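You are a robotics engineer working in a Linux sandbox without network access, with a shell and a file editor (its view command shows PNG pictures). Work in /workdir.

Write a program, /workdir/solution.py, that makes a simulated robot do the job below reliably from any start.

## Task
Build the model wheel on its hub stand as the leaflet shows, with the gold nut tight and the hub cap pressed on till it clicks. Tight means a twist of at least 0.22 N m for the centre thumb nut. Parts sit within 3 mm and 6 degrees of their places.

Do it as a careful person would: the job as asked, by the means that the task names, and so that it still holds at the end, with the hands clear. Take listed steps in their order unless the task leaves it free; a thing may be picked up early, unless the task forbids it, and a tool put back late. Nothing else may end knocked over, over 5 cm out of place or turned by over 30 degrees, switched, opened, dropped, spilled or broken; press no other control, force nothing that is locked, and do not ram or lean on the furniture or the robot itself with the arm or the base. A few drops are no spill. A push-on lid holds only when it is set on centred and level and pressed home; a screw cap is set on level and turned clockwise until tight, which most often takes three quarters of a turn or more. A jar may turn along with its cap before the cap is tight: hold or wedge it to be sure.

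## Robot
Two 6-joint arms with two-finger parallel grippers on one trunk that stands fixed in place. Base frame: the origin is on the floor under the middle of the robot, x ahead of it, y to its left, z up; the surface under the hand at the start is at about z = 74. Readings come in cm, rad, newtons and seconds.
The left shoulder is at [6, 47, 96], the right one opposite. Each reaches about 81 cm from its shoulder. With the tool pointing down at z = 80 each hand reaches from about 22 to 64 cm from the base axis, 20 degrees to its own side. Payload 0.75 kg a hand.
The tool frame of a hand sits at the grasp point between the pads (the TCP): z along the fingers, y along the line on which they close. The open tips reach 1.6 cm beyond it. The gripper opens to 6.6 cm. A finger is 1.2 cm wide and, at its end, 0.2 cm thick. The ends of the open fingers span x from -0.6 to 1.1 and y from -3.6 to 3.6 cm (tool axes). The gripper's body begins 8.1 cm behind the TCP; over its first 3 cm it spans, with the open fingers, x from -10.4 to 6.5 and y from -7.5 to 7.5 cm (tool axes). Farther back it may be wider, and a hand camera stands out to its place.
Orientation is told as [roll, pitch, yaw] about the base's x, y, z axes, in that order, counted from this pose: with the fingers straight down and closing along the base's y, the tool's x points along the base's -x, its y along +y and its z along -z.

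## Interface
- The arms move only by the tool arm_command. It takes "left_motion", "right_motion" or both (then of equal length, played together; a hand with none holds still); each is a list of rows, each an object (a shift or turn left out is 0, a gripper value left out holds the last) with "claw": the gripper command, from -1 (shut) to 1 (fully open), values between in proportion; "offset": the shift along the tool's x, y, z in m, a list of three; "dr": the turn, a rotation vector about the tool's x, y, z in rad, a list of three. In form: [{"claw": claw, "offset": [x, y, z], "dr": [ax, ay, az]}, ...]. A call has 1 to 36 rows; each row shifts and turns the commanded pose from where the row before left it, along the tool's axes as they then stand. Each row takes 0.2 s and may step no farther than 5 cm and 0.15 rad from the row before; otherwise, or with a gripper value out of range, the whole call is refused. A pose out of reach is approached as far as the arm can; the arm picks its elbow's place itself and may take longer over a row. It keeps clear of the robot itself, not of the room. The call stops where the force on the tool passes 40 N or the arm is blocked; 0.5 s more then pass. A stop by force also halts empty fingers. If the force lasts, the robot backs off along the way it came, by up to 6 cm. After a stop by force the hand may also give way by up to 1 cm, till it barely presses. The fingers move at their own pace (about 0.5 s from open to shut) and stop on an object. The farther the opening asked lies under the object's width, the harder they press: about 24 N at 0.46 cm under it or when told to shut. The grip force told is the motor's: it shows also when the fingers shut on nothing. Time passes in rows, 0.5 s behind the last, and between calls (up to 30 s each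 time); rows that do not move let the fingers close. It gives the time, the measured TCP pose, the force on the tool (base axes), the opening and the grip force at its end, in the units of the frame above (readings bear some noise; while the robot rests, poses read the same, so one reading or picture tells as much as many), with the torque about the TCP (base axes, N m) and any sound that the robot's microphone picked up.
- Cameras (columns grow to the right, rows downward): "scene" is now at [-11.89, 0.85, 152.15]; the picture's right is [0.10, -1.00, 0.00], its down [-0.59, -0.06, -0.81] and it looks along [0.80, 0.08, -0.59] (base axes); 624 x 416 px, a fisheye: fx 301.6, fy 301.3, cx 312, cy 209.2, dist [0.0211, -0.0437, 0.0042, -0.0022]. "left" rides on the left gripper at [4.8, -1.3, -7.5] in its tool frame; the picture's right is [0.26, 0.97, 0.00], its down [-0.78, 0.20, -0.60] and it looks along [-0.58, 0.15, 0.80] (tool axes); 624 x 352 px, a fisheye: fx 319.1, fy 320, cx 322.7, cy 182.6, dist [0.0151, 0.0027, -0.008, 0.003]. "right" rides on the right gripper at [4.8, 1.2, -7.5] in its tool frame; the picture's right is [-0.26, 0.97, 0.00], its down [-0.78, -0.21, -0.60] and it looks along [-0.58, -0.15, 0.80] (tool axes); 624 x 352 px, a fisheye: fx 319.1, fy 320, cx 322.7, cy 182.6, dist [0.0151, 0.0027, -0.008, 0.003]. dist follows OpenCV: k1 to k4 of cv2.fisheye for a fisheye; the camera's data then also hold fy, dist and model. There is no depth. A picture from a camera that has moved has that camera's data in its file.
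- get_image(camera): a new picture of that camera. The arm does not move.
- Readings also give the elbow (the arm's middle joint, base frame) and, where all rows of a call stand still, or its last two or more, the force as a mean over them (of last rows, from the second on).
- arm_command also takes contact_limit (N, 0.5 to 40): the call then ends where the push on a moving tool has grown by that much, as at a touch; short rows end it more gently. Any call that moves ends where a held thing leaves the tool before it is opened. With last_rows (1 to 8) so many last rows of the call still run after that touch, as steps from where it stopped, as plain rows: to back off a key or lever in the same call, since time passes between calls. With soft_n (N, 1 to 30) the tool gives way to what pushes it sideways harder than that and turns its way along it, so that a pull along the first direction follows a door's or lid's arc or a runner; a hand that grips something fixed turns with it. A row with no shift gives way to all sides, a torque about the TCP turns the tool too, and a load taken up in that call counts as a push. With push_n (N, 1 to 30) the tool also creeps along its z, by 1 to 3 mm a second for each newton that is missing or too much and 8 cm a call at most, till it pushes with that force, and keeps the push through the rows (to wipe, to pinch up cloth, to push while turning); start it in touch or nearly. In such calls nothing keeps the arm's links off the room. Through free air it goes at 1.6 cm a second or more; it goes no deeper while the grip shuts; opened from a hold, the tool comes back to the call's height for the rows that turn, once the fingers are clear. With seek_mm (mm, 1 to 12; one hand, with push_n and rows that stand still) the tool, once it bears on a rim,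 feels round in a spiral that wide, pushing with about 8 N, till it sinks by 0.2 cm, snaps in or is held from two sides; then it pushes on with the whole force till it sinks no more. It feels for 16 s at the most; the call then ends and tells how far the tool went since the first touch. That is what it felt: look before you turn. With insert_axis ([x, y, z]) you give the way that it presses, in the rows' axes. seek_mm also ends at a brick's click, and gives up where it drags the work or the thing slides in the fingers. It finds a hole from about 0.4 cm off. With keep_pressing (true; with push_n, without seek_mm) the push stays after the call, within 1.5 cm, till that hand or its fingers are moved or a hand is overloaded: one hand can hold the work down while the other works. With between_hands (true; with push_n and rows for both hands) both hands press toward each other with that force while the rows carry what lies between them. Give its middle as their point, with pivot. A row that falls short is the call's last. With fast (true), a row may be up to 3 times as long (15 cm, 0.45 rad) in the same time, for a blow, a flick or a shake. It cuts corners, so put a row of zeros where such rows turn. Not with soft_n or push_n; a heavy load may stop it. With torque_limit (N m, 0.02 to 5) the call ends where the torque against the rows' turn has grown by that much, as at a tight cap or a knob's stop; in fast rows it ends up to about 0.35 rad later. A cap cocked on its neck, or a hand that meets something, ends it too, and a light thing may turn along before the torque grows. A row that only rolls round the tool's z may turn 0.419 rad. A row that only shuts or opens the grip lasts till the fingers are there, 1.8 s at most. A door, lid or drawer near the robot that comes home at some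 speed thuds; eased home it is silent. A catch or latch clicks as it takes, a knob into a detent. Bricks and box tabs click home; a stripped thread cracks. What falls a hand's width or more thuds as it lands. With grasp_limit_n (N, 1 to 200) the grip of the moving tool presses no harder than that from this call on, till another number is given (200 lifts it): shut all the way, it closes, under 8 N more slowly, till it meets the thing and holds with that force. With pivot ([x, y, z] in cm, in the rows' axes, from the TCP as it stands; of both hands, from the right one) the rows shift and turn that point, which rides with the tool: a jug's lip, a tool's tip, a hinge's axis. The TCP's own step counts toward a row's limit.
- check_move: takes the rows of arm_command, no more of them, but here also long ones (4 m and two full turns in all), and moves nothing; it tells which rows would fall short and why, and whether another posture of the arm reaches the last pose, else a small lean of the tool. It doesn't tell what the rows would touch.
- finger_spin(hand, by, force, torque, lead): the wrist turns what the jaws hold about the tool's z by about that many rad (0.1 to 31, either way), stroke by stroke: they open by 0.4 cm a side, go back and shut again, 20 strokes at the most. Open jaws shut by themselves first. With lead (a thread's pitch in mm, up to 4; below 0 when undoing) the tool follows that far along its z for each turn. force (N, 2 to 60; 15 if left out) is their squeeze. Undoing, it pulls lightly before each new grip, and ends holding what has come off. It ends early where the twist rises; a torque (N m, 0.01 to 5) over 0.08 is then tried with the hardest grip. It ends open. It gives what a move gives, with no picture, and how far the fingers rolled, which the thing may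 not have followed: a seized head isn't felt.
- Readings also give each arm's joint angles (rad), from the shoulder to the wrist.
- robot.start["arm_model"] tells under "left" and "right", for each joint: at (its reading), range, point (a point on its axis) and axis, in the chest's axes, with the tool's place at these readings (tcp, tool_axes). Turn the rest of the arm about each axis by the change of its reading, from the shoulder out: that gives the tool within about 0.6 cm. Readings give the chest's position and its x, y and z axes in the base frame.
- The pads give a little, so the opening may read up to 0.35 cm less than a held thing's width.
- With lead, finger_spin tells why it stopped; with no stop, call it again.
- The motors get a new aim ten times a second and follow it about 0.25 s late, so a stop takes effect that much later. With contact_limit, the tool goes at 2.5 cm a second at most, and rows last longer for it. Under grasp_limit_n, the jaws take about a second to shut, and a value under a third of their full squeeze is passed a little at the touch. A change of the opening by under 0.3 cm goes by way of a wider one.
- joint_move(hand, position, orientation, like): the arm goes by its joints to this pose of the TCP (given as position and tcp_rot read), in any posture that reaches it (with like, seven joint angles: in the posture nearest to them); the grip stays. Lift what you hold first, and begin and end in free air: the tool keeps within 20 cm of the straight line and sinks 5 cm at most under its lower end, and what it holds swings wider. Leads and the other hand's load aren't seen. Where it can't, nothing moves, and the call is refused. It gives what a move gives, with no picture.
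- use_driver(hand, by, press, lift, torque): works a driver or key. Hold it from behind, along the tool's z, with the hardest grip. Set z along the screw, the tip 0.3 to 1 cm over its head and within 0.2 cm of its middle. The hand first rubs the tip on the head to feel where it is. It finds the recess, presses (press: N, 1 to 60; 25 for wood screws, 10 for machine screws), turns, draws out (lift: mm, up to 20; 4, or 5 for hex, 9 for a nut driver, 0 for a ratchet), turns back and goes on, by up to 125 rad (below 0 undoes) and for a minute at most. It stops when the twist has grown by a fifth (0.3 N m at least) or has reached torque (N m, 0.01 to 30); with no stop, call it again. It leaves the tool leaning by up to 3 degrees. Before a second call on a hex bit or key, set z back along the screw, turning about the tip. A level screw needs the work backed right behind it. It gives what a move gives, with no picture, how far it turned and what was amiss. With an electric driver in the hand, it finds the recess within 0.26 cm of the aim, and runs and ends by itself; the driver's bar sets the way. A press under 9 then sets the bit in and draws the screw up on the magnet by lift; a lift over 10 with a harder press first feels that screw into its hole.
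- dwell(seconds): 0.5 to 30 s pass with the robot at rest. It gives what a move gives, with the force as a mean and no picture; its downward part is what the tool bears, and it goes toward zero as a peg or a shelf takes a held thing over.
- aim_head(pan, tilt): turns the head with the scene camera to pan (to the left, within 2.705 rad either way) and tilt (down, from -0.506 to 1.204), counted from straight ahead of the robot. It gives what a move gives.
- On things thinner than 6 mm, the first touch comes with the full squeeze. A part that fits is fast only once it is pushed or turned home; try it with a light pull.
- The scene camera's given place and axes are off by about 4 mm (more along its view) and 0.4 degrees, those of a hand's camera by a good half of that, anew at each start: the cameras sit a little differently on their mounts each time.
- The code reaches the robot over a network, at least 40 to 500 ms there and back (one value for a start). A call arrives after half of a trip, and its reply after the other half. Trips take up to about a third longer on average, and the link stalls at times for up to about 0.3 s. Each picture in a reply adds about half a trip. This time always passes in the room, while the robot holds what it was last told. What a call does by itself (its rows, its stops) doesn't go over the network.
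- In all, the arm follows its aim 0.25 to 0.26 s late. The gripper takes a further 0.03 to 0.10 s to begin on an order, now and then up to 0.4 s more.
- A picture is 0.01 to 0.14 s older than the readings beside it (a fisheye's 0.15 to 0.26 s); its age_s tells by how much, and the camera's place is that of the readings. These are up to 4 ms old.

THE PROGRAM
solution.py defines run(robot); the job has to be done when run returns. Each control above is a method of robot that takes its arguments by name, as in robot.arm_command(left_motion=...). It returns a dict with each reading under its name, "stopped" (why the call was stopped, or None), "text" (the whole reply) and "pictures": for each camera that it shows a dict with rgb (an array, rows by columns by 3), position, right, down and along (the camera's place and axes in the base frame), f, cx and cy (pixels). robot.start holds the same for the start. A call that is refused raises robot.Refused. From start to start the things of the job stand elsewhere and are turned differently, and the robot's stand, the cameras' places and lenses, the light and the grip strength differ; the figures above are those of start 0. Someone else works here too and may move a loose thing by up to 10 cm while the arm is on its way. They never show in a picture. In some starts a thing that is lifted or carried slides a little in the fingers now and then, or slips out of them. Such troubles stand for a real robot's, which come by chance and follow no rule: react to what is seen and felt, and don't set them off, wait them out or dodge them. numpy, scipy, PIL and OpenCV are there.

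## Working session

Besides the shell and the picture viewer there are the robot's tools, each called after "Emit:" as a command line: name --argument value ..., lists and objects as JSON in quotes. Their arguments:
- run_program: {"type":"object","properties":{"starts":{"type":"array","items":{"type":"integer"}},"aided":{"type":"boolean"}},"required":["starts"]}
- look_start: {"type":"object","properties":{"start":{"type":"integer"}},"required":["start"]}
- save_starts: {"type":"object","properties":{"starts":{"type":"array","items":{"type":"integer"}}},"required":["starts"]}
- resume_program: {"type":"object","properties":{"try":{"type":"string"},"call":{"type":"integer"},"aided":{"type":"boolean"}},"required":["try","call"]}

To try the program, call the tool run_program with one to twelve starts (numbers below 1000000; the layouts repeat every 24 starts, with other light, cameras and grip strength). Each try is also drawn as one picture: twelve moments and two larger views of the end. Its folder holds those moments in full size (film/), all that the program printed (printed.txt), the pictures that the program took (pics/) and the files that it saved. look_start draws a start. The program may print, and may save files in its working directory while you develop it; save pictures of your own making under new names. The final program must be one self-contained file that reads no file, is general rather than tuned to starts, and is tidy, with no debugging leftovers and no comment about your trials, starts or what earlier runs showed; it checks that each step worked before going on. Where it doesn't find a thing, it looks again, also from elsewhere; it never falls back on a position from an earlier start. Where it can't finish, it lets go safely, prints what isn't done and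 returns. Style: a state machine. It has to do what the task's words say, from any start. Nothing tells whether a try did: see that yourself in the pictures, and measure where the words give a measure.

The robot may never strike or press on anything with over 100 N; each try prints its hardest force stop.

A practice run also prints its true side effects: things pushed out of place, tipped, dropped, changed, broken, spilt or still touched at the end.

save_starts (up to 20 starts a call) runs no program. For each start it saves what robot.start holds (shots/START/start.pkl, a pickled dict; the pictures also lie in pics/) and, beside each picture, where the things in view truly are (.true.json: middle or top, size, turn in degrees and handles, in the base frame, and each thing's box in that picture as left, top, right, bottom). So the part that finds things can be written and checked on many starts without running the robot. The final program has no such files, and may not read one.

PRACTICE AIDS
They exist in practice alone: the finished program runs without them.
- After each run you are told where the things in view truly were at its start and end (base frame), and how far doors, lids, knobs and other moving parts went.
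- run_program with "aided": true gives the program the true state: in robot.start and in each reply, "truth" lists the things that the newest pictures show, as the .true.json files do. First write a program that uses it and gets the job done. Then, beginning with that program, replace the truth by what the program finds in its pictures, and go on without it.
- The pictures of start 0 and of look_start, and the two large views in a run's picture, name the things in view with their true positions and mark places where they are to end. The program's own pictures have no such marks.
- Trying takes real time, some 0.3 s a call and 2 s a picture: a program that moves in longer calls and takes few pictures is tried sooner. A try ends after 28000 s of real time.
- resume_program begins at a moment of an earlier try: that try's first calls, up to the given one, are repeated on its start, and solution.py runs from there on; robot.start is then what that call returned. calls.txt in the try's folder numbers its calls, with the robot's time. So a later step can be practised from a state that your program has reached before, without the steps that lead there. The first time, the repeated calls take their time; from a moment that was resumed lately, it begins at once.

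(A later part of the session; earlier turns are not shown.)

```bash
cd /workdir; cat src/a_base.py src/b_vision.py
```

```text
"""Build the model wheel on its hub stand.

The program keeps a model of the table (parts, arms and cameras, with their uncertainty), corrects it by
matching the parts' edges in every picture, and works through the leaflet as a state machine.
Lengths are in cm, angles in rad, poses are 4 x 4 matrices and twists are (turn, shift).
"""
import copy
from collections import Counter, namedtuple
from contextlib import suppress

import cv2
import numpy as np
from scipy.ndimage import gaussian_filter1d, maximum_filter, maximum_filter1d
from scipy.spatial import ConvexHull
from scipy.spatial.transform import Rotation

PI = np.pi
UP = np.array([0.0, 0.0, 1.0])
HANDS = ("left", "right")
TABLE_Z, MAT_Z = 74.0, 75.2
MAT_HALF = np.array([15.5, 41.0])
WALL_Y = -64.0  # the wall along the table's right edge, in the mat's frame
DECK_X, DECK_Z = 16.0, 83.0  # the front and the top of the robot's own body


# ---------------------------------------------------------------------------------------------- poses

def norm(v):
    return np.linalg.norm(v, axis=-1)


def unit(v):
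    return v / np.maximum(norm(v), 1e-12)[..., None]


def wrap(angle, period=2 * PI):
    return (angle + period / 2) % period - period / 2


def pose(rotation=np.eye(3), position=(0, 0, 0)):
    T = np.eye(4)
    T[:3, :3], T[:3, 3] = rotation, position
    return T


def shift(x=0.0, y=0.0, z=0.0):
    return pose(position=(x, y, z))


def spin(axis, angle):
    """Turns about one of the coordinate axes; the angle may be an array."""
    T = np.zeros(np.shape(angle) + (4, 4)) + np.eye(4)
    i, j = (axis + 1) % 3, (axis + 2) % 3
    T[..., i, i] = T[..., j, j] = np.cos(angle)
    T[..., j, i], T[..., i, j] = np.sin(angle), -np.sin(angle)
    return T


def rx(angle):
    return spin(0, angle)


def ry(angle):
    return spin(1, angle)


def rz(angle):
    return spin(2, angle)


def inverse(T):
    return np.linalg.inv(T)


def apply(T, points):
    return np.asarray(points) @ np.swapaxes(T[..., :3, :3], -1, -2) + (T[:3, 3] if T.ndim == 2 else T[:, None, :3, 3])


def twisted(twist):
    return pose(cv2.Rodrigues(np.array(twist[:3], float))[0], twist[3:])


def twist_of(T):
    return np.r_[Rotation.from_matrix(T[:3, :3]).as_rotvec(), T[:3, 3]]


def blend(A, B, share):
    return A @ twisted(share * twist_of(inverse(A) @ B))


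def adjoint(T):
    A = np.zeros((6, 6))
    A[:3, :3] = A[3:, 3:] = T[:3, :3]
    A[3:, :3] = np.cross(T[:3, 3], T[:3, :3], axisb=0, axisc=0)
    return A


def aligning(a, b):
    """The smallest turn that takes direction a to direction b."""
    axis = np.cross(a, b)
    return twisted(np.r_[unit(axis) * np.arctan2(norm(axis), np.dot(a, b)), 0, 0, 0])


def turned_about(point, turn, T):
    return shift(*point) @ turn @ shift(*-np.asarray(point)) @ T


def angle_between(a, b):
    return np.arccos(np.clip(np.sum(unit(a) * unit(b), -1), -1, 1))


def sigmas(turn, move):
    return np.r_[np.broadcast_to(turn, 3), np.broadcast_to(move, 3)]


# ----------------------------------------------------------------------------------------- kinematics

UPPER_ARM, FOREARM, HAND_LENGTH, KINK = 30.59, 30.0, 19.97, 0.1962
SHOULDER = {"left": np.array([6.0, 47.0, 96.0]), "right": np.array([6.0, -47.0, 96.0])}
FINGERS_DOWN = ry(PI)


def chain(hand, q):
    """The frames of the six joints and, last, of the tool."""
    frames = [shift(*SHOULDER[hand]) @ rz(q[..., 0])]
    for step in (ry(q[..., 1]), shift(z=UPPER_ARM) @ ry(q[..., 2]), shift(z=FOREARM) @ rz(q[..., 3]),
                 ry(q[..., 4]), rz(q[..., 5]), shift(z=HAND_LENGTH)):
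        frames.append(frames[-1] @ step)
    return frames


def forward(hand, q):
    return chain(hand, q)[-1]


def joints_for(hand, T):
    """Joint angles for tool poses; the elbow's bend is 0 where a pose is out of reach."""
    wrist = T[..., :3, 3] - HAND_LENGTH * T[..., :3, 2] - SHOULDER[hand]
    waist = np.arctan2(wrist[..., 1], wrist[..., 0])
    bend = np.arccos(np.clip((norm(wrist) ** 2 - UPPER_ARM ** 2 - FOREARM ** 2) / (2 * UPPER_ARM * FOREARM), -1, 1))
    lift = (np.arctan2(norm(wrist[..., :2]), wrist[..., 2])
            - np.arctan2(FOREARM * np.sin(bend), UPPER_ARM + FOREARM * np.cos(bend)))
    M = ry(-lift - bend) @ rz(-waist) @ T
    return np.stack([waist, lift, bend, np.arctan2(M[..., 1, 2], M[..., 0, 2]),
                     np.arccos(np.clip(M[..., 2, 2], -1, 1)), np.arctan2(M[..., 2, 1], -M[..., 2, 0])], -1)


def strain(q):
    """How awkward postures are; infinite near the joints' ends and near singular postures."""
    room = np.stack([q[..., 2] - 0.36, 2.6 - q[..., 2], q[..., 4] - 0.3, 2.1 - q[..., 4], 4 * (1.4 - q[..., 1]),
                     2.85 - abs(q[..., 5]), 1.7 - abs(q[..., 3]), 1.5 - abs(q[..., 0])], -1)
    cost = (np.maximum(0.3 - room, 0) ** 2).sum(-1) * 12 + 0.03 * q[..., 5] ** 2 + 0.1 * q[..., 3] ** 2
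    return np.where(room.min(-1) < 0, np.inf, cost)


# --------------------------------------------------------------------------------------------- shapes

GREY, RED, BLUE, GOLD, GREEN, ANY = range(6)


def polygon(radius, corners, start=0.0):
    angles = start + np.arange(corners) * 2 * PI / corners
    return radius * np.c_[np.cos(angles), np.sin(angles)]


def rectangle(x0, x1, y0, y1):
    return np.array([[x0, y0], [x1, y0], [x1, y1], [x0, y1]], float)


def at_height(outline, z):
    return np.c_[outline, np.full(len(outline), z)]


class Shape:
    """A rigid thing: edges to look for, triangles that hide what is behind, and solids to keep clear of."""

    def __init__(self, tone, step, period=2 * PI):
        self.tone, self.step = tone, step
        self.period = period  # the turn about z after which it looks the same; 0 if it is round
        self.triangles, self.edges, self.rings, self.hulls, self.lumps = [], [], [], [], []

    def loft(self, rings, closed=False, skip=()):
        """Adds a skin over rings that run anticlockwise and go up the outside; skip lists rings with no edge."""
        V = np.array(rings, float)
        A, B = (V, np.roll(V, -1, 0)) if closed else (V[:-1], V[1:])
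        A1, B1 = np.roll(A, -1, 1), np.roll(B, -1, 1)
        N = unit(np.cross(B1 - A, B - A1))
        self.lumps.append(V.reshape(-1, 3))
        self.triangles += [np.stack(corners, 2).reshape(-1, 3, 3) for corners in ((A, A1, B1), (A, B1, B))]
        below, above = np.roll(N, 1, 0), N
        if not closed:
            ends = []
            for ring in (V[0, ::-1], V[-1]):
                middle, following = ring.mean(0), np.roll(ring, -1, 0)
                self.triangles.append(np.stack([ring, following, np.broadcast_to(middle, ring.shape)], 1))
                ends.append(np.broadcast_to(unit(np.cross(ring - middle, following - middle).sum(0)), V[:1].shape))
            below, above = np.concatenate([ends[0], N]), np.concatenate([N, ends[1]])
        keep = [i for i in range(len(V)) if i not in skip]
        self.add_edges(V[keep], np.roll(V, -1, 1)[keep], below[keep], above[keep])
        self.add_edges(A, B, np.roll(N, 1, 1), N)
        return self

    def add_edges(self, *columns):
        start, end, side_a, side_b = [np.reshape(c, (-1, 3)) for c in columns]
        counts = np.maximum(1, np.round(norm(end - start) / self.step)).astype(int)
        i = np.repeat(np.arange(len(counts)), counts)
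        share = (np.arange(len(i)) - (np.cumsum(counts) - counts)[i] + 0.5) / counts[i]
        self.edges.append(np.stack([start[i] + (end - start)[i] * share[:, None], unit(end - start)[i],
                                    side_a[i], side_b[i]], 1))

    def lathe(self, profile, corners, closed=False, skip=(), solids=None):
        radii, heights = np.array(profile, float).T
        self.rings += solids or [(radii.min() if closed else -radii.max(), radii.max(), heights.min(), heights.max())]
        circle = polygon(np.cos(PI / corners) ** -0.5, corners)
        return self.loft([at_height(circle * r, z) for r, z in profile], closed, skip)

    def block(self, *layers, frame=np.eye(4), skip=()):
        """Adds a convex block from layers of (outline, height)."""
        rings = [apply(frame, at_height(*layer)) for layer in layers]
        self.hulls.append(np.unique(ConvexHull(np.concatenate(rings)).equations.round(4), axis=0))
        return self.loft(rings, skip=skip)

    def done(self):
        self.triangles = np.concatenate(self.triangles)
        self.points, self.along, self.side_a, self.side_b = np.concatenate(self.edges).transpose(1, 0, 2)
        self.crease = np.sum(self.side_a * self.side_b, 1) < 0.7
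        corners = np.unique(self.triangles.reshape(-1, 3).round(3), axis=0)
        self.corners = corners[ConvexHull(corners).vertices]
        self.middle = (corners.min(0) + corners.max(0)) / 2
        self.radius = norm(corners - self.middle).max()
        self.probes = self.points[np.unique(np.round(self.points / max(0.5, self.radius / 7)), axis=0, return_index=True)[1]]
        return self

    def hides(self, eye, points):
        """Which of the points this shape hides from the eye (all in its own frame)."""
        distance = norm(points - eye)
        rays = (points - eye) / distance[:, None]
        hidden = np.zeros(len(points), bool)
        near = np.nonzero(norm(np.cross(rays, self.middle - eye)) < self.radius)[0]
        if len(near):
            a, b, c = (self.triangles - eye).transpose(1, 0, 2)
            normal = np.cross(b - a, c - a)
            front = np.sum(normal * a, 1) < 0
            a, b, c, normal, rays = [v.astype(np.float32) for v in (a[front], b[front], c[front], normal[front], rays[near])]
            hit = (rays @ np.cross(a, b).T < 0) & (rays @ np.cross(b, c).T < 0) & (rays @ np.cross(c, a).T < 0)
            ray, face = np.nonzero(hit)
            depth = np.sum(normal[face] * a[face], 1) / np.minimum(np.sum(normal[face] * rays[ray], 1), -1e-9)
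            hidden[near[ray[depth < distance[near[ray]] - 0.15]]] = True
        return hidden

    def distance(self, points):
        """About how far points in its own frame lie outside this shape."""
        gaps = [(points @ hull[:, :3].T + hull[:, 3]).max(-1) for hull in self.hulls]
        r, z = norm(points[..., :2]), points[..., 2]
        for r0, r1, z0, z1 in self.rings:
            across, height = np.maximum(r0 - r, r - r1), np.maximum(z0 - z, z - z1)
            gaps.append(np.hypot(np.maximum(across, 0), np.maximum(height, 0)) + np.minimum(np.maximum(across, height), 0))
        return np.min(gaps, 0)


FIFTH = 2 * PI / 5
TAB_ANGLE, TAB_RADIUS = -0.3 * PI, 5.5
AXLE_TOP = 8.4


def make_shapes():
    mat = Shape(GREEN, 0.8)
    outline = rectangle(-MAT_HALF[0], MAT_HALF[0], -MAT_HALF[1], MAT_HALF[1])
    mat.block((outline, 0), (outline, MAT_Z - TABLE_Z), skip=[0])
    mat.hulls = [planes[planes[:, 2] > -0.5] for planes in mat.hulls]

    stand = Shape(GREY, 0.2)
    stand.lathe([(7.5, 0), (7.5, 1.12)], 56).lathe([(2.23, 1.12), (2.23, 2.13)], 28, skip=[0])
    stand.lathe([(1.22, 2.13), (1.22, 3.6)], 20, skip=[1]).lathe([(0.55, 5.05), (0.55, AXLE_TOP - 0.03)], 16, skip=[0])
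    stand.block(*[(polygon(r, 5, PI), z) for r, z in ((1.2, 3.6), (1.2, 4.78), (1.0, 5.05))], skip=[0])
    tab = rectangle(TAB_RADIUS - 0.25, TAB_RADIUS + 0.25, -0.78, 0.78)
    stand.block((tab, 1.12), (tab, 2.17), frame=rz(TAB_ANGLE))

    disc = Shape(GREY, 0.25, 0)
    disc.lathe([(1.28, 0), (4.6, 0), (4.6, 0.54), (2.38, 0.54), (2.38, 1.57), (1.28, 1.57)], 40, closed=True,
               solids=[(1.28, 4.6, 0, 0.6), (1.28, 2.4, 0, 1.6)])

    caliper = Shape(RED, 0.12)
    body, jaw = rectangle(-0.15, 1.25, -1.39, 1.39), rectangle(-1.22, -0.15, -1.18, 1.18)
    caliper.block((body, 0), (body, 2.25)).block((jaw, 1.67), (jaw, 2.29))

    rim = Shape(GREY, 0.25, FIFTH)
    rim.lathe([(6.65, 0), (7.6, 0), (7.6, 0.33), (6.94, 0.33), (6.94, 3.6), (6.65, 3.6)], 56, closed=True,
              solids=[(6.65, 7.6, 0, 0.35), (6.65, 6.95, 0, 3.6)])
    rim.lathe([(2.22, 2.1), (2.22, 3.43)], 28, skip=[0], solids=[(1.0, 2.22, 2.1, 3.45)])
    spoke = rectangle(2.15, 6.65, -0.48, 0.48)
    for k in range(5):
        rim.block((spoke, 2.3), (spoke, 3.27), frame=rz(k * FIFTH), skip=[0])
    keyhole = at_height(polygon(1.22, 5, PI), 3.44)
    rim.add_edges(keyhole, np.roll(keyhole, 1, 0), [UP] * 5, [unit(UP * 0.6 - unit(p - 3.44 * UP)) for p in keyhole])

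    tyre = Shape(GREY, 0.3, 0)
    tyre.lathe([(7.15, 0), (8.7, 0), (9.2, 0.55), (9.2, 2.85), (8.7, 3.4), (7.15, 3.4)], 56, closed=True)

    spacer = Shape(GREY, 0.12, 0)
    spacer.lathe([(0.69, 0), (1.82, 0), (1.82, 0.86), (0.69, 0.86)], 24, closed=True)

    nut = Shape(GOLD, 0.12, PI / 6)
    nut.lathe([(0.59, 0), (1.73, 0), (1.73, 1.27), (0.59, 1.27)], 12, closed=True)

    insert = Shape(BLUE, 0.15)
    arc = np.linspace(-0.56, 0.56, 9)
    plate = np.r_[np.c_[6.46 * np.cos(arc) - 5.06, 6.46 * np.sin(arc)], [[-1.45, 2.09], [-1.45, -2.09]]]
    insert.block((plate, 0), (plate, 0.82))
    insert.block((rectangle(-1.11, 1.11, -0.3, 0.3), 0.82), (rectangle(-0.56, 0.97, -0.3, 0.3), 2.02))

    cap = Shape(BLUE, 0.12, 0)
    cap.lathe([(0.02, 1.1), (0.6, 1.1), (0.6, 0), (1.25, 0), (1.25, 1.18), (0.75, 1.48), (0.02, 1.57)], 24, closed=True,
              solids=[(0.6, 1.25, 0, 1.3), (-1, 1, 1.1, 1.6)])

    shapes = dict(mat=mat, stand=stand, disc=disc, caliper=caliper, rim=rim, tyre=tyre, spacer=spacer, nut=nut,
                  insert=insert, cap=cap)
    return {kind: shape.done() for kind, shape in shapes.items()}


SHAPES = make_shapes()
LEAFLET = Shape(ANY, 5.0).block((rectangle(0, 15, -24, 24), 0), (rectangle(4, 15, -24, 24), 27)).done()

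# Cuts through the finger on the +y side, from its root to its tip; y counts from the gripping face.
FINGER = np.array([at_height(np.array(outline), z) for outline, z in (
    ([(-3.3, 0.9), (1.8, 0.9), (1.8, 3.1), (-3.3, 3.1)], -8.1),
    ([(-2.7, 0.6), (2.8, 0.6), (2.8, 2.75), (-2.7, 2.75)], -6.1),
    ([(-2.4, 0.55), (3.05, 0.55), (3.05, 2.65), (-2.4, 2.65)], -5.0),
    ([(-2.0, 0.52), (1.95, 0.5), (2.03, 2.53), (-2.0, 2.53)], -4.0),
    ([(-0.07, 0.0), (0.9, 0.0), (0.9, 0.24), (-0.07, 0.24)], 1.5))])
FINGERTIP = np.array([0.42, 0.0, 1.5])
PALM = (((-2.8, 2.8), (-7.5, 7.5), (-11.5, -8.1)), ((-10.4, -5.0), (-2.3, 2.3), (-13.5, -8.1)),
        ((4.0, 5.6), (-2.4, 2.4), (-9.0, -6.9)), ((5.6, 6.6), (-2.4, 2.4), (-9.5, -8.0)),
        ((-3.0, 3.0), (-3.0, 3.0), (-23.0, -11.5)))


def finger_cuts(opening, cuts=FINGER):
    """Both fingers' cuts at this opening, each running anticlockwise."""
    near = cuts + [0, opening / 2, 0]
    return near, (near * [1, -1, 1])[:, ::-1]


def finger_ends(opening):
    """The fingers' free ends, whose outlines tell how the camera sits on the hand."""
    shape = Shape(ANY, 0.15)
    for cuts in finger_cuts(opening, np.array([0.72 * FINGER[3] + 0.28 * FINGER[4], FINGER[4]])):
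        shape.loft(cuts, skip=[0])
    shape.done().crease[:] = False
    return shape


def hand_points(opening):
    """Points on the skin of the hand, closest together at the fingertips."""
    shares = np.array([0, 0.06, 0.13, 0.22, 0.32, 0.43, 0.55, 0.7, 0.85])[:, None, None]
    cuts = np.concatenate([FINGER[:4], FINGER[4] + shares * (FINGER[3] - FINGER[4])])
    cuts = np.concatenate([cuts, (cuts + np.roll(cuts, 1, 1))[:, 1::2] / 2], 1)
    boxes = [np.stack(np.meshgrid(*[np.linspace(a, b, int((b - a) / 3) + 2) for a, b in box]), -1) for box in PALM]
    return np.concatenate([p.reshape(-1, 3) for p in (*finger_cuts(opening, cuts), *boxes)])
# --------------------------------------------------------------------------------------------- vision

FEWEST_MARKS = 10


def soft(x):
    return np.clip(0.5 + x, 0, 1)


def sample(image, pixels):
    column, row = pixels.reshape(len(pixels), -1, 2).astype(np.float32).transpose(2, 0, 1)
    values = cv2.remap(image, column, row, cv2.INTER_LINEAR, borderMode=cv2.BORDER_REPLICATE)
    return values.reshape(pixels.shape[:-1] + image.shape[2:])


class View:
    """One fisheye picture and the pose that its camera is believed to have had."""

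    def __init__(self, camera, picture, white):
        self.camera, self.white, self.joints = camera, white, None
        self.image = cv2.GaussianBlur(np.asarray(picture["rgb"], np.float32), (0, 0), 0.7)
        self.size = np.array(self.image.shape[1::-1])
        left, _, right = np.linalg.svd(np.array([picture["right"], picture["down"], picture["along"]]).T)
        self.told = self.pose = pose(left @ right, picture["position"])
        self.focal = np.array([picture["f"], picture["fy"]])
        self.centre = np.array([picture["cx"], picture["cy"]])
        self.lens = np.r_[np.array(picture["dist"])[::-1], 1.0]
        self.covered = np.zeros(self.image.shape[:2], np.uint8)

    @property
    def eye(self):
        return self.pose[:3, 3]

    def pixels(self, points):
        local = (np.asarray(points) - self.eye) @ self.pose[:3, :3]
        off_axis = np.maximum(norm(local[..., :2]), 1e-9)
        angle = np.arctan2(off_axis, local[..., 2])
        bent = angle * np.polyval(self.lens, np.minimum(angle, 1.35) ** 2)
        return local[..., :2] * (bent / off_axis)[..., None] * self.focal + self.centre

    def rays(self, pixels):
        flat = (np.asarray(pixels, float) - self.centre) / self.focal
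        angle = bent = np.maximum(norm(flat), 1e-9)
        for _ in range(6):
            angle = bent / np.polyval(self.lens, np.minimum(angle, 1.35) ** 2)
        local = np.concatenate([flat * (np.sin(angle) / bent)[..., None], np.cos(angle)[..., None]], -1)
        return local @ self.pose[:3, :3].T

    def meets(self, pixels, z):
        """Where the rays of pixels meet a level plane."""
        rays = self.rays(pixels)
        return self.eye + rays * ((z - self.eye[2]) / np.minimum(rays[..., 2], -1e-3))[..., None]

    def silhouette(self, shape, T):
        mask = np.zeros_like(self.covered)
        for corners in (16 * self.pixels(apply(T, shape.triangles.reshape(-1, 3)))).astype(np.int32).reshape(-1, 3, 2):
            cv2.fillConvexPoly(mask, corners, 1, shift=4)
        return mask

    def cover_fingers(self, tool, opening):
        shares = np.linspace(0, 1, 5)[:, None, None]
        for cuts in finger_cuts(opening):
            slices = np.concatenate([a + shares * (b - a) for a, b in zip(cuts, cuts[1:])])
            for pair in zip(slices, slices[1:]):
                corners = self.pixels(apply(tool, np.concatenate(pair))).round().astype(np.int32)
                cv2.fillConvexPoly(self.covered, cv2.convexHull(corners), 1)
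        self.covered = cv2.dilate(self.covered, np.ones((7, 7), np.uint8))

    def shows(self, pixels):
        inside = np.all((pixels > 3) & (pixels < self.size - 4), -1)
        column, row = np.moveaxis(np.clip(pixels, 0, self.size - 1).round().astype(int), -1, 0)
        return inside & (self.covered[row, column] == 0)

    def colours(self, pixels):
        return sample(self.image, pixels)

    def likeness(self, colours, tone):
        """From 0 to 1, how well colours fit a tone; hues count from that of the mat."""
        logs = np.log((colours + 6) / (self.white + 6))
        red, blue = logs[..., 0] - logs[..., 1], logs[..., 2] - logs[..., 1]
        if tone == RED:
            return soft((red + 0.8 * blue - 0.5) / 0.3)
        if tone == BLUE:
            return soft((blue - red - 0.35) / 0.3)
        if tone == GOLD:
            return soft((-blue - 0.55) / 0.2) * soft((0.3 - red - 0.8 * blue) / 0.2)
        if tone == GREEN:
            return soft((0.075 - np.hypot(red, 0.6 * blue)) / 0.05)
        if tone == GREY:
            return soft((red - 0.05) / 0.05) * soft((0.26 - red + blue) / 0.14) * soft((0.12 + red - blue) / 0.1)
        return np.ones(red.shape)


class Marks:
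    """The points at which a posed shape should show edges in a view, and the edges found near them."""

    def __init__(self, view, shape, T, occluders=(), spacing=3, masked=True):
        self.view, self.shape = view, shape
        eye = apply(inverse(T), view.eye)
        facing = np.sum(unit(eye - shape.points) * [shape.side_a, shape.side_b], 2)
        outline = (facing[0] > 0) != (facing[1] > 0)
        i = np.nonzero(outline | (shape.crease & (facing[0] > 0)))[0]
        pixels = view.pixels(apply(T, shape.points[i]))
        keep = np.unique((pixels // spacing) @ [1, 4096], return_index=True)[1]
        i, pixels = i[keep], pixels[keep]
        keep = view.shows(pixels) if masked else np.all((pixels > 3) & (pixels < view.size - 4), -1)
        for other, where in ((shape, T), *occluders):
            back = inverse(where)
            keep[keep] = ~other.hides(apply(back, view.eye), apply(back @ T, shape.points[i[keep]]))
        self.index = i = i[keep]
        # A face seen at a grazing angle mirrors its surroundings, so the thing's colour ends at its near edge.
        coloured = np.clip((facing[:, i] - 0.1) / 0.35, 0, 1)
        self.outline = np.where(shape.crease[i], abs(coloured[0] - coloured[1]), 1.0)
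        self.inner = shape.crease[i] * coloured.min(0)
        self.trust = 0.2 + 0.8 * (self.outline + self.inner)
        self.place(T)

    def __len__(self):
        return len(self.index)

    def place(self, T):
        points = self.shape.points[self.index]
        self.pixels = self.view.pixels(apply(T, points))
        slopes = np.stack([self.view.pixels(apply(T, points + step)) - self.pixels for step in 1e-3 * np.eye(3)], 2) / 1e-3
        along = unit(np.einsum("nij,nj->ni", slopes, self.shape.along[self.index]))
        normal = np.c_[-along[:, 1], along[:, 0]]
        gain = np.einsum("ni,nij->nj", normal, slopes)
        sign = np.where(np.sum(gain * (self.shape.side_a + self.shape.side_b)[self.index], 1) < 0, -1, 1)[:, None]
        self.normal, gain = normal * sign, gain * sign
        self.gain = np.c_[np.cross(points, gain), gain]
        return self

    def scan(self, reach):
        """Measures the edge strength across each mark, favouring outlines that have the thing's tone inside."""
        steps = np.arange(-reach - 3, reach + 3.01, 0.5)
        across = self.pixels[:, None] + self.normal[:, None] * steps[:, None]
        along = (self.normal[:, ::-1] * [1.5, -1.5])[:, None]
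        colours = sum(self.view.colours(across + k * along) for k in (-1, 0, 1)) / 3
        change = (colours[:, 2:] - colours[:, :-2])[:, 3:-3]
        level = gaussian_filter1d(colours, 5, axis=1, mode="nearest")[:, 4:-4] + 6
        brightness = np.sum(change * unit(level), 2) ** 2
        strength = np.sqrt(brightness + 25 * np.maximum(np.sum(change ** 2, 2) - brightness, 0)) / (norm(level) + 60)
        likeness = self.view.likeness(colours, self.shape.tone)
        self.steps, self.strength = steps[4:-4], strength
        self.inside, self.outside = likeness[:, :-8], likeness[:, 8:]
        peaks = (strength >= maximum_filter1d(strength, 3, axis=1)) & (strength > 0.022)
        peaks[:, [0, -1]] = False
        self.peaks = peaks * np.minimum(strength / 0.09, 1) * (0.25 + 0.75 * self.inside)
        return self

    def match(self, expected, width):
        """Offsets of the likeliest edges near the expected offsets, and how much to trust each."""
        scores = self.peaks * np.exp(-0.5 * ((self.steps - expected[:, None]) / width) ** 2)
        rows, best = np.arange(len(self)), np.clip(scores.argmax(1), 1, len(self.steps) - 2)
        a, b, c = [self.strength[rows, best + k] for k in (-1, 0, 1)]
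        offsets = self.steps[best] + 0.5 * np.clip(0.5 * (a - c) / np.minimum(a - 2 * b + c, -1e-9), -1, 1)
        return offsets, self.peaks[rows, best] / (1 + ((offsets - expected) / (0.6 * width)) ** 4)

    def evidence(self, twist, width):
        """Normal equations for a twist from the marks' pose; outlines may all be a little wide or narrow."""
        offsets, weights = self.match(self.gain @ twist, width)
        weights = weights * self.trust
        rows = np.c_[self.gain, self.outline]
        H, b = rows.T @ (rows * weights[:, None]) / 0.6, rows.T @ (weights * offsets) / 0.6
        share = H[:6, 6] / (H[6, 6] + 0.4 ** -2)
        return H[:6, :6] - np.outer(share, H[6, :6]), b[:6] - share * b[6]

    def support(self, twist=np.zeros(6)):
        """For each mark, from 0 to 1, how well the picture bears it out."""
        return self.match(self.gain @ twist, 1.6)[1]

    def likelihood(self, T):
        """How well a small part is borne out: by its edges, by its tone within its outline, and by its inner relief."""
        column, row = np.clip(self.pixels + 4 * self.normal, 0, self.view.size - 1).round().astype(int).T
        within = self.view.silhouette(self.shape, T)[row, column]
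        outline = self.outline * (1 - within)
        contrast = outline @ (self.inside - self.outside)[:, len(self.steps) // 2]
        relief = within @ (self.support() - 0.4)
        return 0.7 * self.agreement() + (0.3 * contrast + 0.6 * relief) / max(outline.sum(), FEWEST_MARKS)

    def agreement(self, twist=np.zeros(6)):
        weights = self.outline + 0.4 * self.inner
        return weights @ self.support(twist) / max(weights.sum(), 1e-9)


def hunt(marks, gains, rounds=(3.0, 2.2, 1.6, 1.2)):
    """Searches widely for the unit-variance unknowns that put most marks on edges; gains are in pixels."""
    random = np.random.RandomState(0)
    pick = np.linspace(0, len(gains) - 1, min(len(gains), 260)).astype(int)
    peaks, gains, steps = np.concatenate([m.peaks for m in marks])[pick], gains[pick].astype(np.float32), marks[0].steps
    trust = np.concatenate([m.trust for m in marks])[pick, None]
    count = gains.shape[1]
    trials = np.r_[np.zeros((1, count)), 1.1 * random.randn(1500, count)]
    for blur in rounds:
        field = np.minimum(gaussian_filter1d(peaks, 2 * blur, axis=1) * 5 * blur, 1)
        field = np.pad(trust * (field - 0.7 * field.mean(1, keepdims=True)), ((0, 0), (1, 1))).astype(np.float32)
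        columns = np.clip(((gains @ trials.T.astype(np.float32) - steps[0]) * 2 + 1.5).astype(np.int32), 0, len(steps) + 1)
        scores = np.take_along_axis(field, columns, 1).sum(0) - 0.7 * np.sum(trials ** 2, 1)
        best = trials[np.argsort(-scores)[:30]]
        spread = np.linalg.cholesky(np.linalg.inv(gains.T @ gains / len(gains) * count / blur ** 2 + 2 * np.eye(count)))
        trials = np.r_[best, best[random.randint(30, size=700)] + random.randn(700, count) @ spread.T]
    return best[0]


class Fit:
    """Twists for several sightings of shapes, drawn from their joint prior toward the edges in the pictures."""

    def __init__(self, poses, prior):
        self.poses, self.prior, self.posterior = poses, prior, prior
        self.H, self.b, self.twists = np.zeros_like(prior), np.zeros(len(prior)), np.zeros((len(poses), 6))

    def posed(self, k):
        return self.poses[k] @ twisted(self.twists[k])

    def capture(self, marks):
        """Searches as widely as the doubt asks for. Marks are given by the number of their sighting."""
        rows = np.concatenate([np.arange(6 * k, 6 * k + 6) for k in marks])
        values, vectors = np.linalg.eigh(self.posterior[np.ix_(rows, rows)])
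        root = vectors * np.sqrt(np.maximum(values, 0))
        gains = np.concatenate([m.gain @ root[6 * i:6 * i + 6] for i, m in enumerate(marks.values())])
        blur = np.percentile(norm(gains), 80)
        if blur > 1.0:
            modes = np.linalg.svd(gains, full_matrices=False)[2][:6].T
            scans = [m.scan(int(min(3 * blur + 3, 45))) for m in marks.values()]
            self.twists[list(marks)] += (root @ modes @ hunt(scans, gains @ modes)).reshape(-1, 6)
        self.settle({k: m.place(self.posed(k)).scan(5) for k, m in marks.items()}, (2.5, 2.0, 1.5, 1.4))

    def settle(self, marks, widths):
        """Draws the marks onto edges ever more tightly, drops sightings that don't agree, and tells how all agree."""
        origin = self.twists.copy()
        for width in widths:
            for k, m in marks.items():
                s, moved = slice(6 * k, 6 * k + 6), self.twists[k] - origin[k]
                self.H[s, s], self.b[s] = 0, 0
                if len(m) >= FEWEST_MARKS and (width != widths[-1] or m.agreement(moved) > 0.4):
                    self.H[s, s], self.b[s] = m.evidence(moved, width)
                    self.b[s] += self.H[s, s] @ origin[k]
            self.posterior = self.prior @ np.linalg.inv(np.eye(len(self.b)) + self.H @ self.prior)
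            self.twists = (self.posterior @ self.b).reshape(-1, 6)
        return {k: m.agreement(self.twists[k] - origin[k]) for k, m in marks.items() if len(m) >= FEWEST_MARKS}

    def finish(self, marks):
        return self.settle({k: m.scan(3) if len(m) else m for k, m in marks.items()}, (1.5, 1.2, 1.1))
```

```bash
cd /workdir; cat src/c_world.py; cat src/e_arm.py
```

```text
# ---------------------------------------------------------------------------------------- world model

ARM_ERRORS = dict(joints=[0.01, 0.008, 0.01, 0.035, 0.025, 0.03], sag=[1e-4, 0.006, 0.01, 0.02, 0.02, 1e-4],
                  base=sigmas(0.004, 0.2), play=sigmas(0.003, 0.05), mount=sigmas(0.003, [0.22, 0.2, 0.25]))

# A thing may have shifted by sigma along the axes of frame, or have swung by one of the pivots about its y axis.
# That is tried if at least the fewest of its marks are shown and their agreement is under content.
Doubt = namedtuple("Doubt", "name sigma frame pivots content fewest", defaults=(np.eye(4), (), 0.8, 0))


class Body:
    """A thing whose pose is kept relative to its parent: the room (None), a hand or another thing."""

    def __init__(self, kind, local, parent, block):
        self.kind, self.shape, self.local, self.parent, self.block = kind, SHAPES[kind], local, parent, block
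        self.sure = False
        self.shown = 0  # how many of its marks the last view should have shown
        self.seen = 0.0  # from 0 to 1, how well that view bore them out


class World:
    """A Kalman filter over the things' poses and the errors of the arms and cameras."""

    def __init__(self, start):
        self.blocks, self.errors, self.covariance = {}, np.zeros(0), np.zeros((0, 0))
        self.bodies, self.joints, self.openings, self.mounts, self.pictured = {}, {}, {}, {}, {}
        self.whites = dict.fromkeys(HANDS + ("scene",))
        self.leaflet, self.latched = None, False
        self.mishaps = {hand: [] for hand in HANDS}
        self.new_block("scene", sigmas(0.008, [0.35, 0.35, 0.5]))
        self.read(start)
        for hand in HANDS:
            for name, sigma in ARM_ERRORS.items():
                self.new_block((hand, name), sigma)
            camera = View(hand, start["pictures"][hand], None).told
            self.mounts[hand] = inverse(forward(hand, self.joints[hand])) @ camera

    def copy(self):
        other = copy.copy(self)
        other.blocks, other.errors, other.covariance = dict(self.blocks), self.errors.copy(), self.covariance.copy()
        other.bodies = {name: copy.copy(body) for name, body in self.bodies.items()}
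        return other

    def new_block(self, key, sigma):
        if key not in self.blocks:
            self.blocks[key] = slice(len(self.errors), len(self.errors) + 6)
            self.errors, self.covariance = np.pad(self.errors, (0, 6)), np.pad(self.covariance, (0, 6))
        block = self.blocks[key]
        self.covariance[block] = self.covariance[:, block] = self.errors[block] = 0
        self.covariance[block, block] = np.diag(np.square(sigma))
        return block

    def read(self, reply):
        for hand in HANDS:
            turn = Rotation.from_euler("xyz", reply[hand + "_tcp_rot"]).as_matrix()
            self.joints[hand] = joints_for(hand, pose(turn, reply[hand + "_position"]) @ FINGERS_DOWN)
            self.openings[hand] = reply[hand + "_width"]
        heard = str(reply.get("heard"))
        self.latched = "pop" not in heard and (self.latched or "snap" in heard or "click" in heard)

    def put(self, name, kind, T, sigma, parent=None):
        """Starts afresh on a thing that has the pose T in the room and rides with parent."""
        body = self.bodies[name] = Body(kind, inverse(self.pose(parent)) @ T, parent, self.new_block(name, np.zeros(6)))
        self.loosen(name, sigma, shift(*body.shape.middle))
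        return body

    def loosen(self, name, sigma, frame=np.eye(4)):
        """Adds doubt along the axes of a frame that is given relative to the thing."""
        block, spread = self.blocks[name], adjoint(frame) * sigma
        if name in self.bodies and not self.bodies[name].shape.period:
            spread[2] = 0
        self.covariance[block, block] += spread @ spread.T

    def held(self, hand):
        return next((name for name, body in self.bodies.items() if body.parent == hand), None)

    def family(self, name):
        """A thing and all that rides on it."""
        riders = [other for other, body in self.bodies.items() if body.parent == name]
        return [name] + [member for rider in riders for member in self.family(rider)]

    def tool_frame(self, hand, q=None):
        """The tool's true pose at these readings, and its twist for each error of the filter."""
        q = self.joints[hand] if q is None else q
        error = {name: self.errors[self.blocks[hand, name]] for name in ARM_ERRORS}
        frames = chain(hand, q)
        axes = np.array([T[:3, k] for T, k in zip(frames, (2, 1, 1, 2, 1, 2))])
        origins = np.array([T[:3, 3] for T in frames])
        weights = ((2, 0.9, origins[2]), (4, 0.5, origins[4]), (6, 0.8, (origins[4] + origins[6]) / 2))
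        load = sum(mass * np.cross(at - origins[:6], axes)[:, 2] * (np.arange(6) < carried) for carried, mass, at in weights) / 50
        shoulder = shift(*SHOULDER[hand])
        T = (shoulder @ twisted(error["base"]) @ inverse(shoulder)
             @ forward(hand, q + error["joints"] + error["sag"] * load) @ twisted(error["play"]))
        screws = np.c_[axes, np.cross(origins[:6], axes)].T
        J = np.zeros((6, len(self.errors)))
        for name, columns in dict(joints=screws, sag=screws * load, base=adjoint(shoulder), play=adjoint(T)).items():
            J[:, self.blocks[hand, name]] = columns
        return T, J

    def tool(self, hand, q=None):
        return self.tool_frame(hand, q)[0]

    def postures(self, hand, tools):
        """About the joint readings at which the tool truly has each of these poses."""
        shoulder = shift(*SHOULDER[hand])
        base = shoulder @ twisted(self.errors[self.blocks[hand, "base"]]) @ inverse(shoulder)
        return joints_for(hand, inverse(base) @ tools) - self.errors[self.blocks[hand, "joints"]]

    def readings_for(self, hand, T):
        """The joint readings at which the tool truly has the pose T."""
        aim = q = self.postures(hand, T)
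        for _ in range(3):
            q = q + wrap(aim - self.postures(hand, self.tool(hand, q)))
        return q

    def frame(self, name):
        if name is None:
            return np.eye(4), np.zeros((6, len(self.errors)))
        if name in HANDS:
            return self.tool_frame(name)
        body = self.bodies[name]
        T, J = self.frame(body.parent)
        T = T @ body.local
        J[:, body.block] += adjoint(T)
        return T, J

    def pose(self, name):
        return self.frame(name)[0]

    def middle(self, name):
        return apply(self.pose(name), self.bodies[name].shape.middle)

    def mount(self, hand):
        return self.mounts[hand] @ twisted(self.errors[self.blocks[hand, "mount"]])

    def camera_frame(self, view):
        if view.camera in HANDS:
            T, J = self.tool_frame(view.camera, view.joints)
            T, block = T @ self.mount(view.camera), self.blocks[view.camera, "mount"]
        else:
            block = self.blocks["scene"]
            T, J = view.told @ twisted(self.errors[block]), self.frame(None)[1]
        J[:, block] += adjoint(T)
        return T, J

    def attach(self, name, parent):
        """Lets a thing ride with another parent from now on."""
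        body = self.bodies[name]
        (T, J), (parent_T, parent_J) = self.frame(name), self.frame(parent)
        change = np.eye(len(self.errors))
        change[body.block] = adjoint(inverse(T)) @ (J - parent_J)
        self.covariance = change @ self.covariance @ change.T
        body.local, body.parent = inverse(parent_T) @ T, parent

    def correct(self, A, H, b, noise):
        """Takes in normal equations H, b on the quantities A x, which bear noise of their own."""
        spread = self.covariance @ A.T
        gain = spread @ np.linalg.inv(np.eye(len(A)) + H @ (A @ spread + np.diag(noise)))
        self.errors = self.errors + gain @ b
        self.covariance = self.covariance - gain @ H @ spread.T
        self.covariance = (self.covariance + self.covariance.T) / 2
        for body in self.bodies.values():
            body.local = body.local @ twisted(self.errors[body.block])
            self.errors[body.block] = 0

    def view(self, camera, picture):
        """Wraps a new picture. A hand's play is drawn anew as far as the hand has moved since its last one."""
        view = View(camera, picture, self.whites[camera])
        if camera in HANDS:
            told = view.told @ inverse(self.mounts[camera])
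            view.joints = self.joints[camera] = joints_for(camera, told)
            moved = twist_of(inverse(self.pictured.get(camera, told)) @ told)
            kept, block = 0.85 * np.exp(-norm(moved[:3]) / 0.5 - norm(moved[3:]) / 10), self.blocks[camera, "play"]
            self.errors[block] *= kept
            self.covariance[block] *= kept
            self.covariance[:, block] *= kept
            self.loosen((camera, "play"), np.sqrt(1 - kept ** 2) * ARM_ERRORS["play"])
            self.pictured[camera] = told
        view.pose = self.camera_frame(view)[0]
        if camera in HANDS:
            view.cover_fingers(self.tool(camera), self.openings[camera])
        if "mat" in self.bodies:
            self.balance(view)
        return view

    def balance(self, view):
        """Takes the mat's colour in this view as the standard for hues."""
        grid = np.stack(np.meshgrid(*[np.arange(2 - half, half - 1, 1.0) for half in MAT_HALF], [1.2]), -1).reshape(-1, 3)
        points = apply(self.pose("mat"), grid)
        points = points[view.shows(view.pixels(points))]
        for shape, T in self.solids(without=["mat"]):
            points = points[~shape.hides(apply(inverse(T), view.eye), apply(inverse(T), points))]
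        if len(points) > 60:
            colours = view.colours(view.pixels(points))
            greenness = colours[:, 1] / (colours[:, 0] + colours[:, 2] + 1)
            self.whites[view.camera] = np.median(colours[greenness >= np.percentile(greenness, 20)], 0)
        view.white = self.whites["scene"] if self.whites[view.camera] is None else self.whites[view.camera]

    def solids(self, without=()):
        return [(body.shape, self.pose(name)) for name, body in self.bodies.items() if name not in without]

    def track(self, view, doubted=None):
        """Corrects the model by a view, and notes for each thing how much of it is shown and how well it is seen."""
        for body in self.bodies.values():
            body.seen, body.shown = 0.0, 0
        names = sorted(self.bodies, key=lambda name: (-self.bodies[name].shape.radius, name))
        bodies, frames = [self.bodies[name] for name in names], [self.frame(name) for name in names]
        shapes, hand = [body.shape for body in bodies], view.camera
        apart = [names.index(name) for name in self.family(doubted)] if doubted else []
        anchors = [k for k, body in enumerate(bodies) if body.sure and body.parent not in HANDS and k not in apart]
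        groups = [anchors, apart] + [[k] for k in range(len(names)) if k not in anchors + apart]
        if hand in HANDS and self.openings[hand] > 4 and not self.held(hand):
            groups.insert(0, [len(names)])
            shapes.append(finger_ends(self.openings[hand]))
            frames.append(self.tool_frame(hand))
        view.pose, camera_J = self.camera_frame(view)
        A = np.concatenate([adjoint(inverse(T)) @ (J - camera_J) for T, J in frames])
        noise = np.concatenate([sigmas(0.02 / shape.radius, 0.012) ** 2 for shape in shapes])
        fit = Fit([T for T, _ in frames], A @ self.covariance @ A.T + np.diag(noise))

        def marks_of(k):
            if k == len(names):
                return Marks(view, shapes[k], fit.posed(k), masked=False)
            others = [(shapes[i], fit.posed(i)) for i, name in enumerate(names) if i != k and name != "mat"]
            return Marks(view, shapes[k], fit.posed(k), others, 5 if names[k] == "mat" else 3)

        found = []
        for group in groups:
            marks = {k: m for k in group for m in [marks_of(k)] if len(m) >= FEWEST_MARKS}
            if marks:
                fit.capture(marks)
                found += marks
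        marks = {k: marks_of(k) for k in found}
        for k, agreement in fit.finish(marks).items():
            if k < len(names):
                bodies[k].seen, bodies[k].shown = agreement, len(marks[k])
        self.correct(A, fit.H, fit.b, noise)
        view.pose = self.camera_frame(view)[0]

    def agreement(self, name):
        """How well the last view bore out a thing with all that rides on it, and by how many marks."""
        bodies = [self.bodies[member] for member in self.family(name)]
        count = sum(body.shown for body in bodies)
        return sum(body.seen * body.shown for body in bodies) / max(count, 1), count

    def track_doubting(self, view, doubts):
        """Tracks as usual, unless the view fits clearly better with a thing shifted as one of the doubts allows."""
        before = self.copy()
        self.track(view, doubts[-1].name if doubts and doubts[-1].name != "stand" else None)
        for doubt in doubts:
            start = before
            for share, pivot in [(0.35, 0.0), (1.0, 0.0)] + [(0.5, pivot) for pivot in doubt.pivots]:
                agreement, count = self.agreement(doubt.name)
                if agreement < (0.5 if pivot else doubt.content) and count >= doubt.fewest:
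                    prior = start.copy()
                    body = prior.bodies[doubt.name]
                    body.local = body.local @ doubt.frame @ ry(pivot) @ inverse(doubt.frame)
                    prior.loosen(doubt.name, share * doubt.sigma, doubt.frame)
                    rival = prior.copy()
                    rival.track(view, doubt.name)
                    if rival.agreement(doubt.name)[0] > agreement + 0.1:
                        before, self.errors, self.covariance, self.bodies = prior, rival.errors, rival.covariance, rival.bodies
        view.pose = self.camera_frame(view)[0]

    def over_mat(self, points):
        """How far points lie inside the mat's outline."""
        return np.min(MAT_HALF - abs(apply(inverse(self.pose("mat")), points)[..., :2]), -1)

    def from_wall(self, points):
        return apply(inverse(self.pose("mat")), points)[..., 1] - WALL_Y if "mat" in self.bodies else np.inf
# ----------------------------------------------------------------------------------------------- arms

DEAD_BAND = np.array([0.3, 0.6, 1.0, 1.0, 1.0, 1.0]) / 1000


class Trouble(Exception):
    """A step didn't go as planned."""


class Stopped(Trouble):
    """A move ended before its last row."""


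def friction(q):
    """By how much each joint's command leads its reading: the middle of that range, and its half width."""
    s = np.sin(q[1])
    middle = np.array([0, 4.7 - 20.8 * s, 14.9 * s - 7.6, 0, 6.2 - 13.9 * s, 0])
    return middle / 1000, np.array([2.2, 8 + 9.5 * abs(s), 5.6, 1.5, 1.5, 1.5]) / 1000


def row_for(step):
    twist = twist_of(step)
    return dict(offset=(twist[3:] / 100).tolist(), dr=twist[:3].tolist())


def claw_for(opening):
    return float(np.clip(2 * opening / MAX_OPENING - 1, -1, 1))


def ease(share):
    share = np.clip(share, 0, 1)
    return share * share * (3 - 2 * share)


class Arm:
    """Moves one hand along paths of joint readings, leading each joint by its friction."""

    def __init__(self, robot, world, hand):
        self.robot, self.world, self.hand = robot, world, hand
        self.reply, self.goal = robot.start, self.joints
        self.forget()

    @property
    def joints(self):
        return self.world.joints[self.hand]

    @property
    def tool(self):
        return self.world.tool(self.hand)

    @property
    def opening(self):
        return self.world.openings[self.hand]

    @property
    def load(self):
        return self.world.held(self.hand)

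    def forget(self):
        self.slip = np.zeros(6)
        self.aim = self.joints + friction(self.joints)[0]

    def send(self, rows, **options):
        for first in range(0, len(rows), 36):
            self.reply = self.robot.arm_command(**{self.hand + "_motion": rows[first:first + 36]}, **options)
            self.world.read(self.reply)
            if self.reply["stopped"] or "out of reach" in self.reply["text"]:
                self.forget()
                raise Stopped(f"the {self.hand} arm stopped: {self.reply['stopped'] or 'out of reach'}")

    def paced(self, path, speed):
        """Points of a path, one for each row, that start and end gently."""
        tools = forward(self.hand, path)
        turns = Rotation.from_matrix(np.swapaxes(tools[:-1, :3, :3], 1, 2) @ tools[1:, :3, :3]).magnitude()
        lengths = np.r_[0, np.cumsum(np.maximum(norm(np.diff(tools[:, :3, 3], axis=0)) / (0.2 * speed), turns / 0.135) + 1e-9)]
        count = int(np.ceil(lengths[-1] + 2.0))
        rates = np.minimum(1, np.minimum(np.arange(1, count + 1) / 2, np.arange(count, 0, -1) / 2.5))
        marks = np.cumsum(rates) / rates.sum() * lengths[-1]
        return np.stack([np.interp(marks, lengths, column) for column in path.T], 1)

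    def follow(self, points, opening=None, delay=0.0, touching=False, **options):
        """Commands one row for each point. In free air, what is left of the error mends the believed command."""
        rows, last, self.goal = [], self.joints, points[-1]
        for q in points:
            ahead = q - last
            last = q - np.where(ahead * self.slip < 0, np.clip(ahead, -DEAD_BAND, DEAD_BAND), 0)
            self.slip = np.clip(self.slip + (ahead - (q - last)) / 0.0008, -1, 1)
            middle, band = friction(q)
            aim = q + middle + band * self.slip
            A, B = forward(self.hand, self.aim), forward(self.hand, aim)
            step = twist_of(inverse(A) @ B)
            parts = int(max(norm(step[:3]) / 0.148, norm(step[3:]) / 4.9)) + 1
            for k in range(parts):
                rows.append(row_for(inverse(blend(A, B, k / parts)) @ blend(A, B, (k + 1) / parts)))
            self.aim = aim
        if opening is not None:
            rows[int(delay * len(rows))]["claw"] = claw_for(opening)
        self.send(rows + [{}], **options)
        if not touching:
            middle, band = friction(self.joints)
            self.slip = np.where(abs(self.slip) == 1, self.slip, np.clip((self.aim - self.joints - middle) / band, -1, 1))
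            self.aim = self.joints + middle + band * self.slip

    def straight(self, start, T):
        """The path of readings that takes the tool from the readings start straight to the true pose T."""
        A, B = forward(self.hand, start), forward(self.hand, self.world.readings_for(self.hand, T))
        path = joints_for(self.hand, np.array([blend(A, B, share) for share in np.linspace(0, 1, 13)]))
        if path[:, 2].min() < 0.15 or abs(np.diff(path, axis=0)).max() > 0.5:
            raise Trouble(f"the {self.hand} arm can't reach there")
        return path

    def line(self, T, speed=6.0, **options):
        self.follow(self.paced(self.straight(self.joints, T), speed), **options)

    def travel(self, T, opening=None, leave=None):
        """Goes to the true pose T, first straight to leave, then in as low an arch as keeps clear of everything."""
        world, load = self.world, self.load
        first = self.joints[None] if leave is None else self.straight(self.joints, leave)
        start, end = first[-1], world.readings_for(self.hand, T)
        points = hand_points(max(self.opening, opening or 0))
        if load:
            points = np.r_[points, apply(world.bodies[load].local, world.bodies[load].shape.probes)]
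        shares = np.linspace(0, 1, 41)[:, None]
        best = None
        for rise, tuck in ((0, 0), (0.05, 0), (0.1, 0), (0.17, 0), (0.12, 0.3), (0.27, 0), (0.22, 0.5), (0.4, 0.3), (0.3, 0.9)):
            onward = shares if rise == 0 else ease((shares - 0.05) / 0.9)
            arch = np.minimum(1, 4.5 * np.minimum(shares, 1 - shares)) * [0, -rise - tuck / 2, tuck, 0, rise - tuck / 2, 0]
            path = start + onward * (end - start) + arch
            path[:, 4] = np.clip(path[:, 4], min(0.35, start[4], end[4]), 2.1)
            tools = np.array([world.tool(self.hand, q) for q in path[::2]])
            gap = gaps(world, tools, points, [load]).min(1)
            away = [norm(apply(tools, points) - apply(tools[k], points)).max(1) for k in (0, -1)]
            wanted = np.minimum(2.5, np.minimum(gap[0] - 0.3 + 0.1 * away[0], gap[-1] - 0.3 + 0.1 * away[1]))
            slack = np.min(gap - wanted)
            if best is None or slack > best[0]:
                best = slack, path, gap.min() - min(gap[0], gap[-1], 0.6)
            if slack >= 0:
                break
        if best[2] < -0.3:
            raise Trouble(f"no free way for the {self.hand} arm")
        self.follow(self.paced(np.r_[first[:-1], best[1]], 16.0 if load else 21.0), opening, 0.4)

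    def grip(self, opening, **options):
        self.send([dict(claw=claw_for(opening))], **options)

    def strain_toward(self, T):
        """Shifts the command by the step from the tool to the pose T, whether or not the tool can follow."""
        step = inverse(self.tool) @ T
        self.aim = joints_for(self.hand, forward(self.hand, self.aim) @ step)
        self.send([row_for(step), {}, {}, {}])

    def resistance(self):
        """The torque about the upright with which the work resists a clockwise turn, read at the wrist's last joint."""
        return np.dot(self.reply[self.hand + "_wrist_torque"], forward(self.hand, self.joints)[:3, 2]) / self.tool[2, 2]

    def push(self, force, rows, **options):
        """Presses straight down with a force, and ends in a stop at a touch, which takes the push out of the command."""
        down = -self.tool[2, :3]
        with suppress(Stopped):
            self.send([{}] * rows, push_n=force, insert_axis=down.tolist(), **options)
            self.send([row_for(shift(*0.2 * down))] * 3, contact_limit=0.5)
        self.forget()

    def relax(self):
        """Takes the push out of a hand that touches something."""
        self.slip = np.zeros(6)
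        self.follow([self.joints], touching=True)
```

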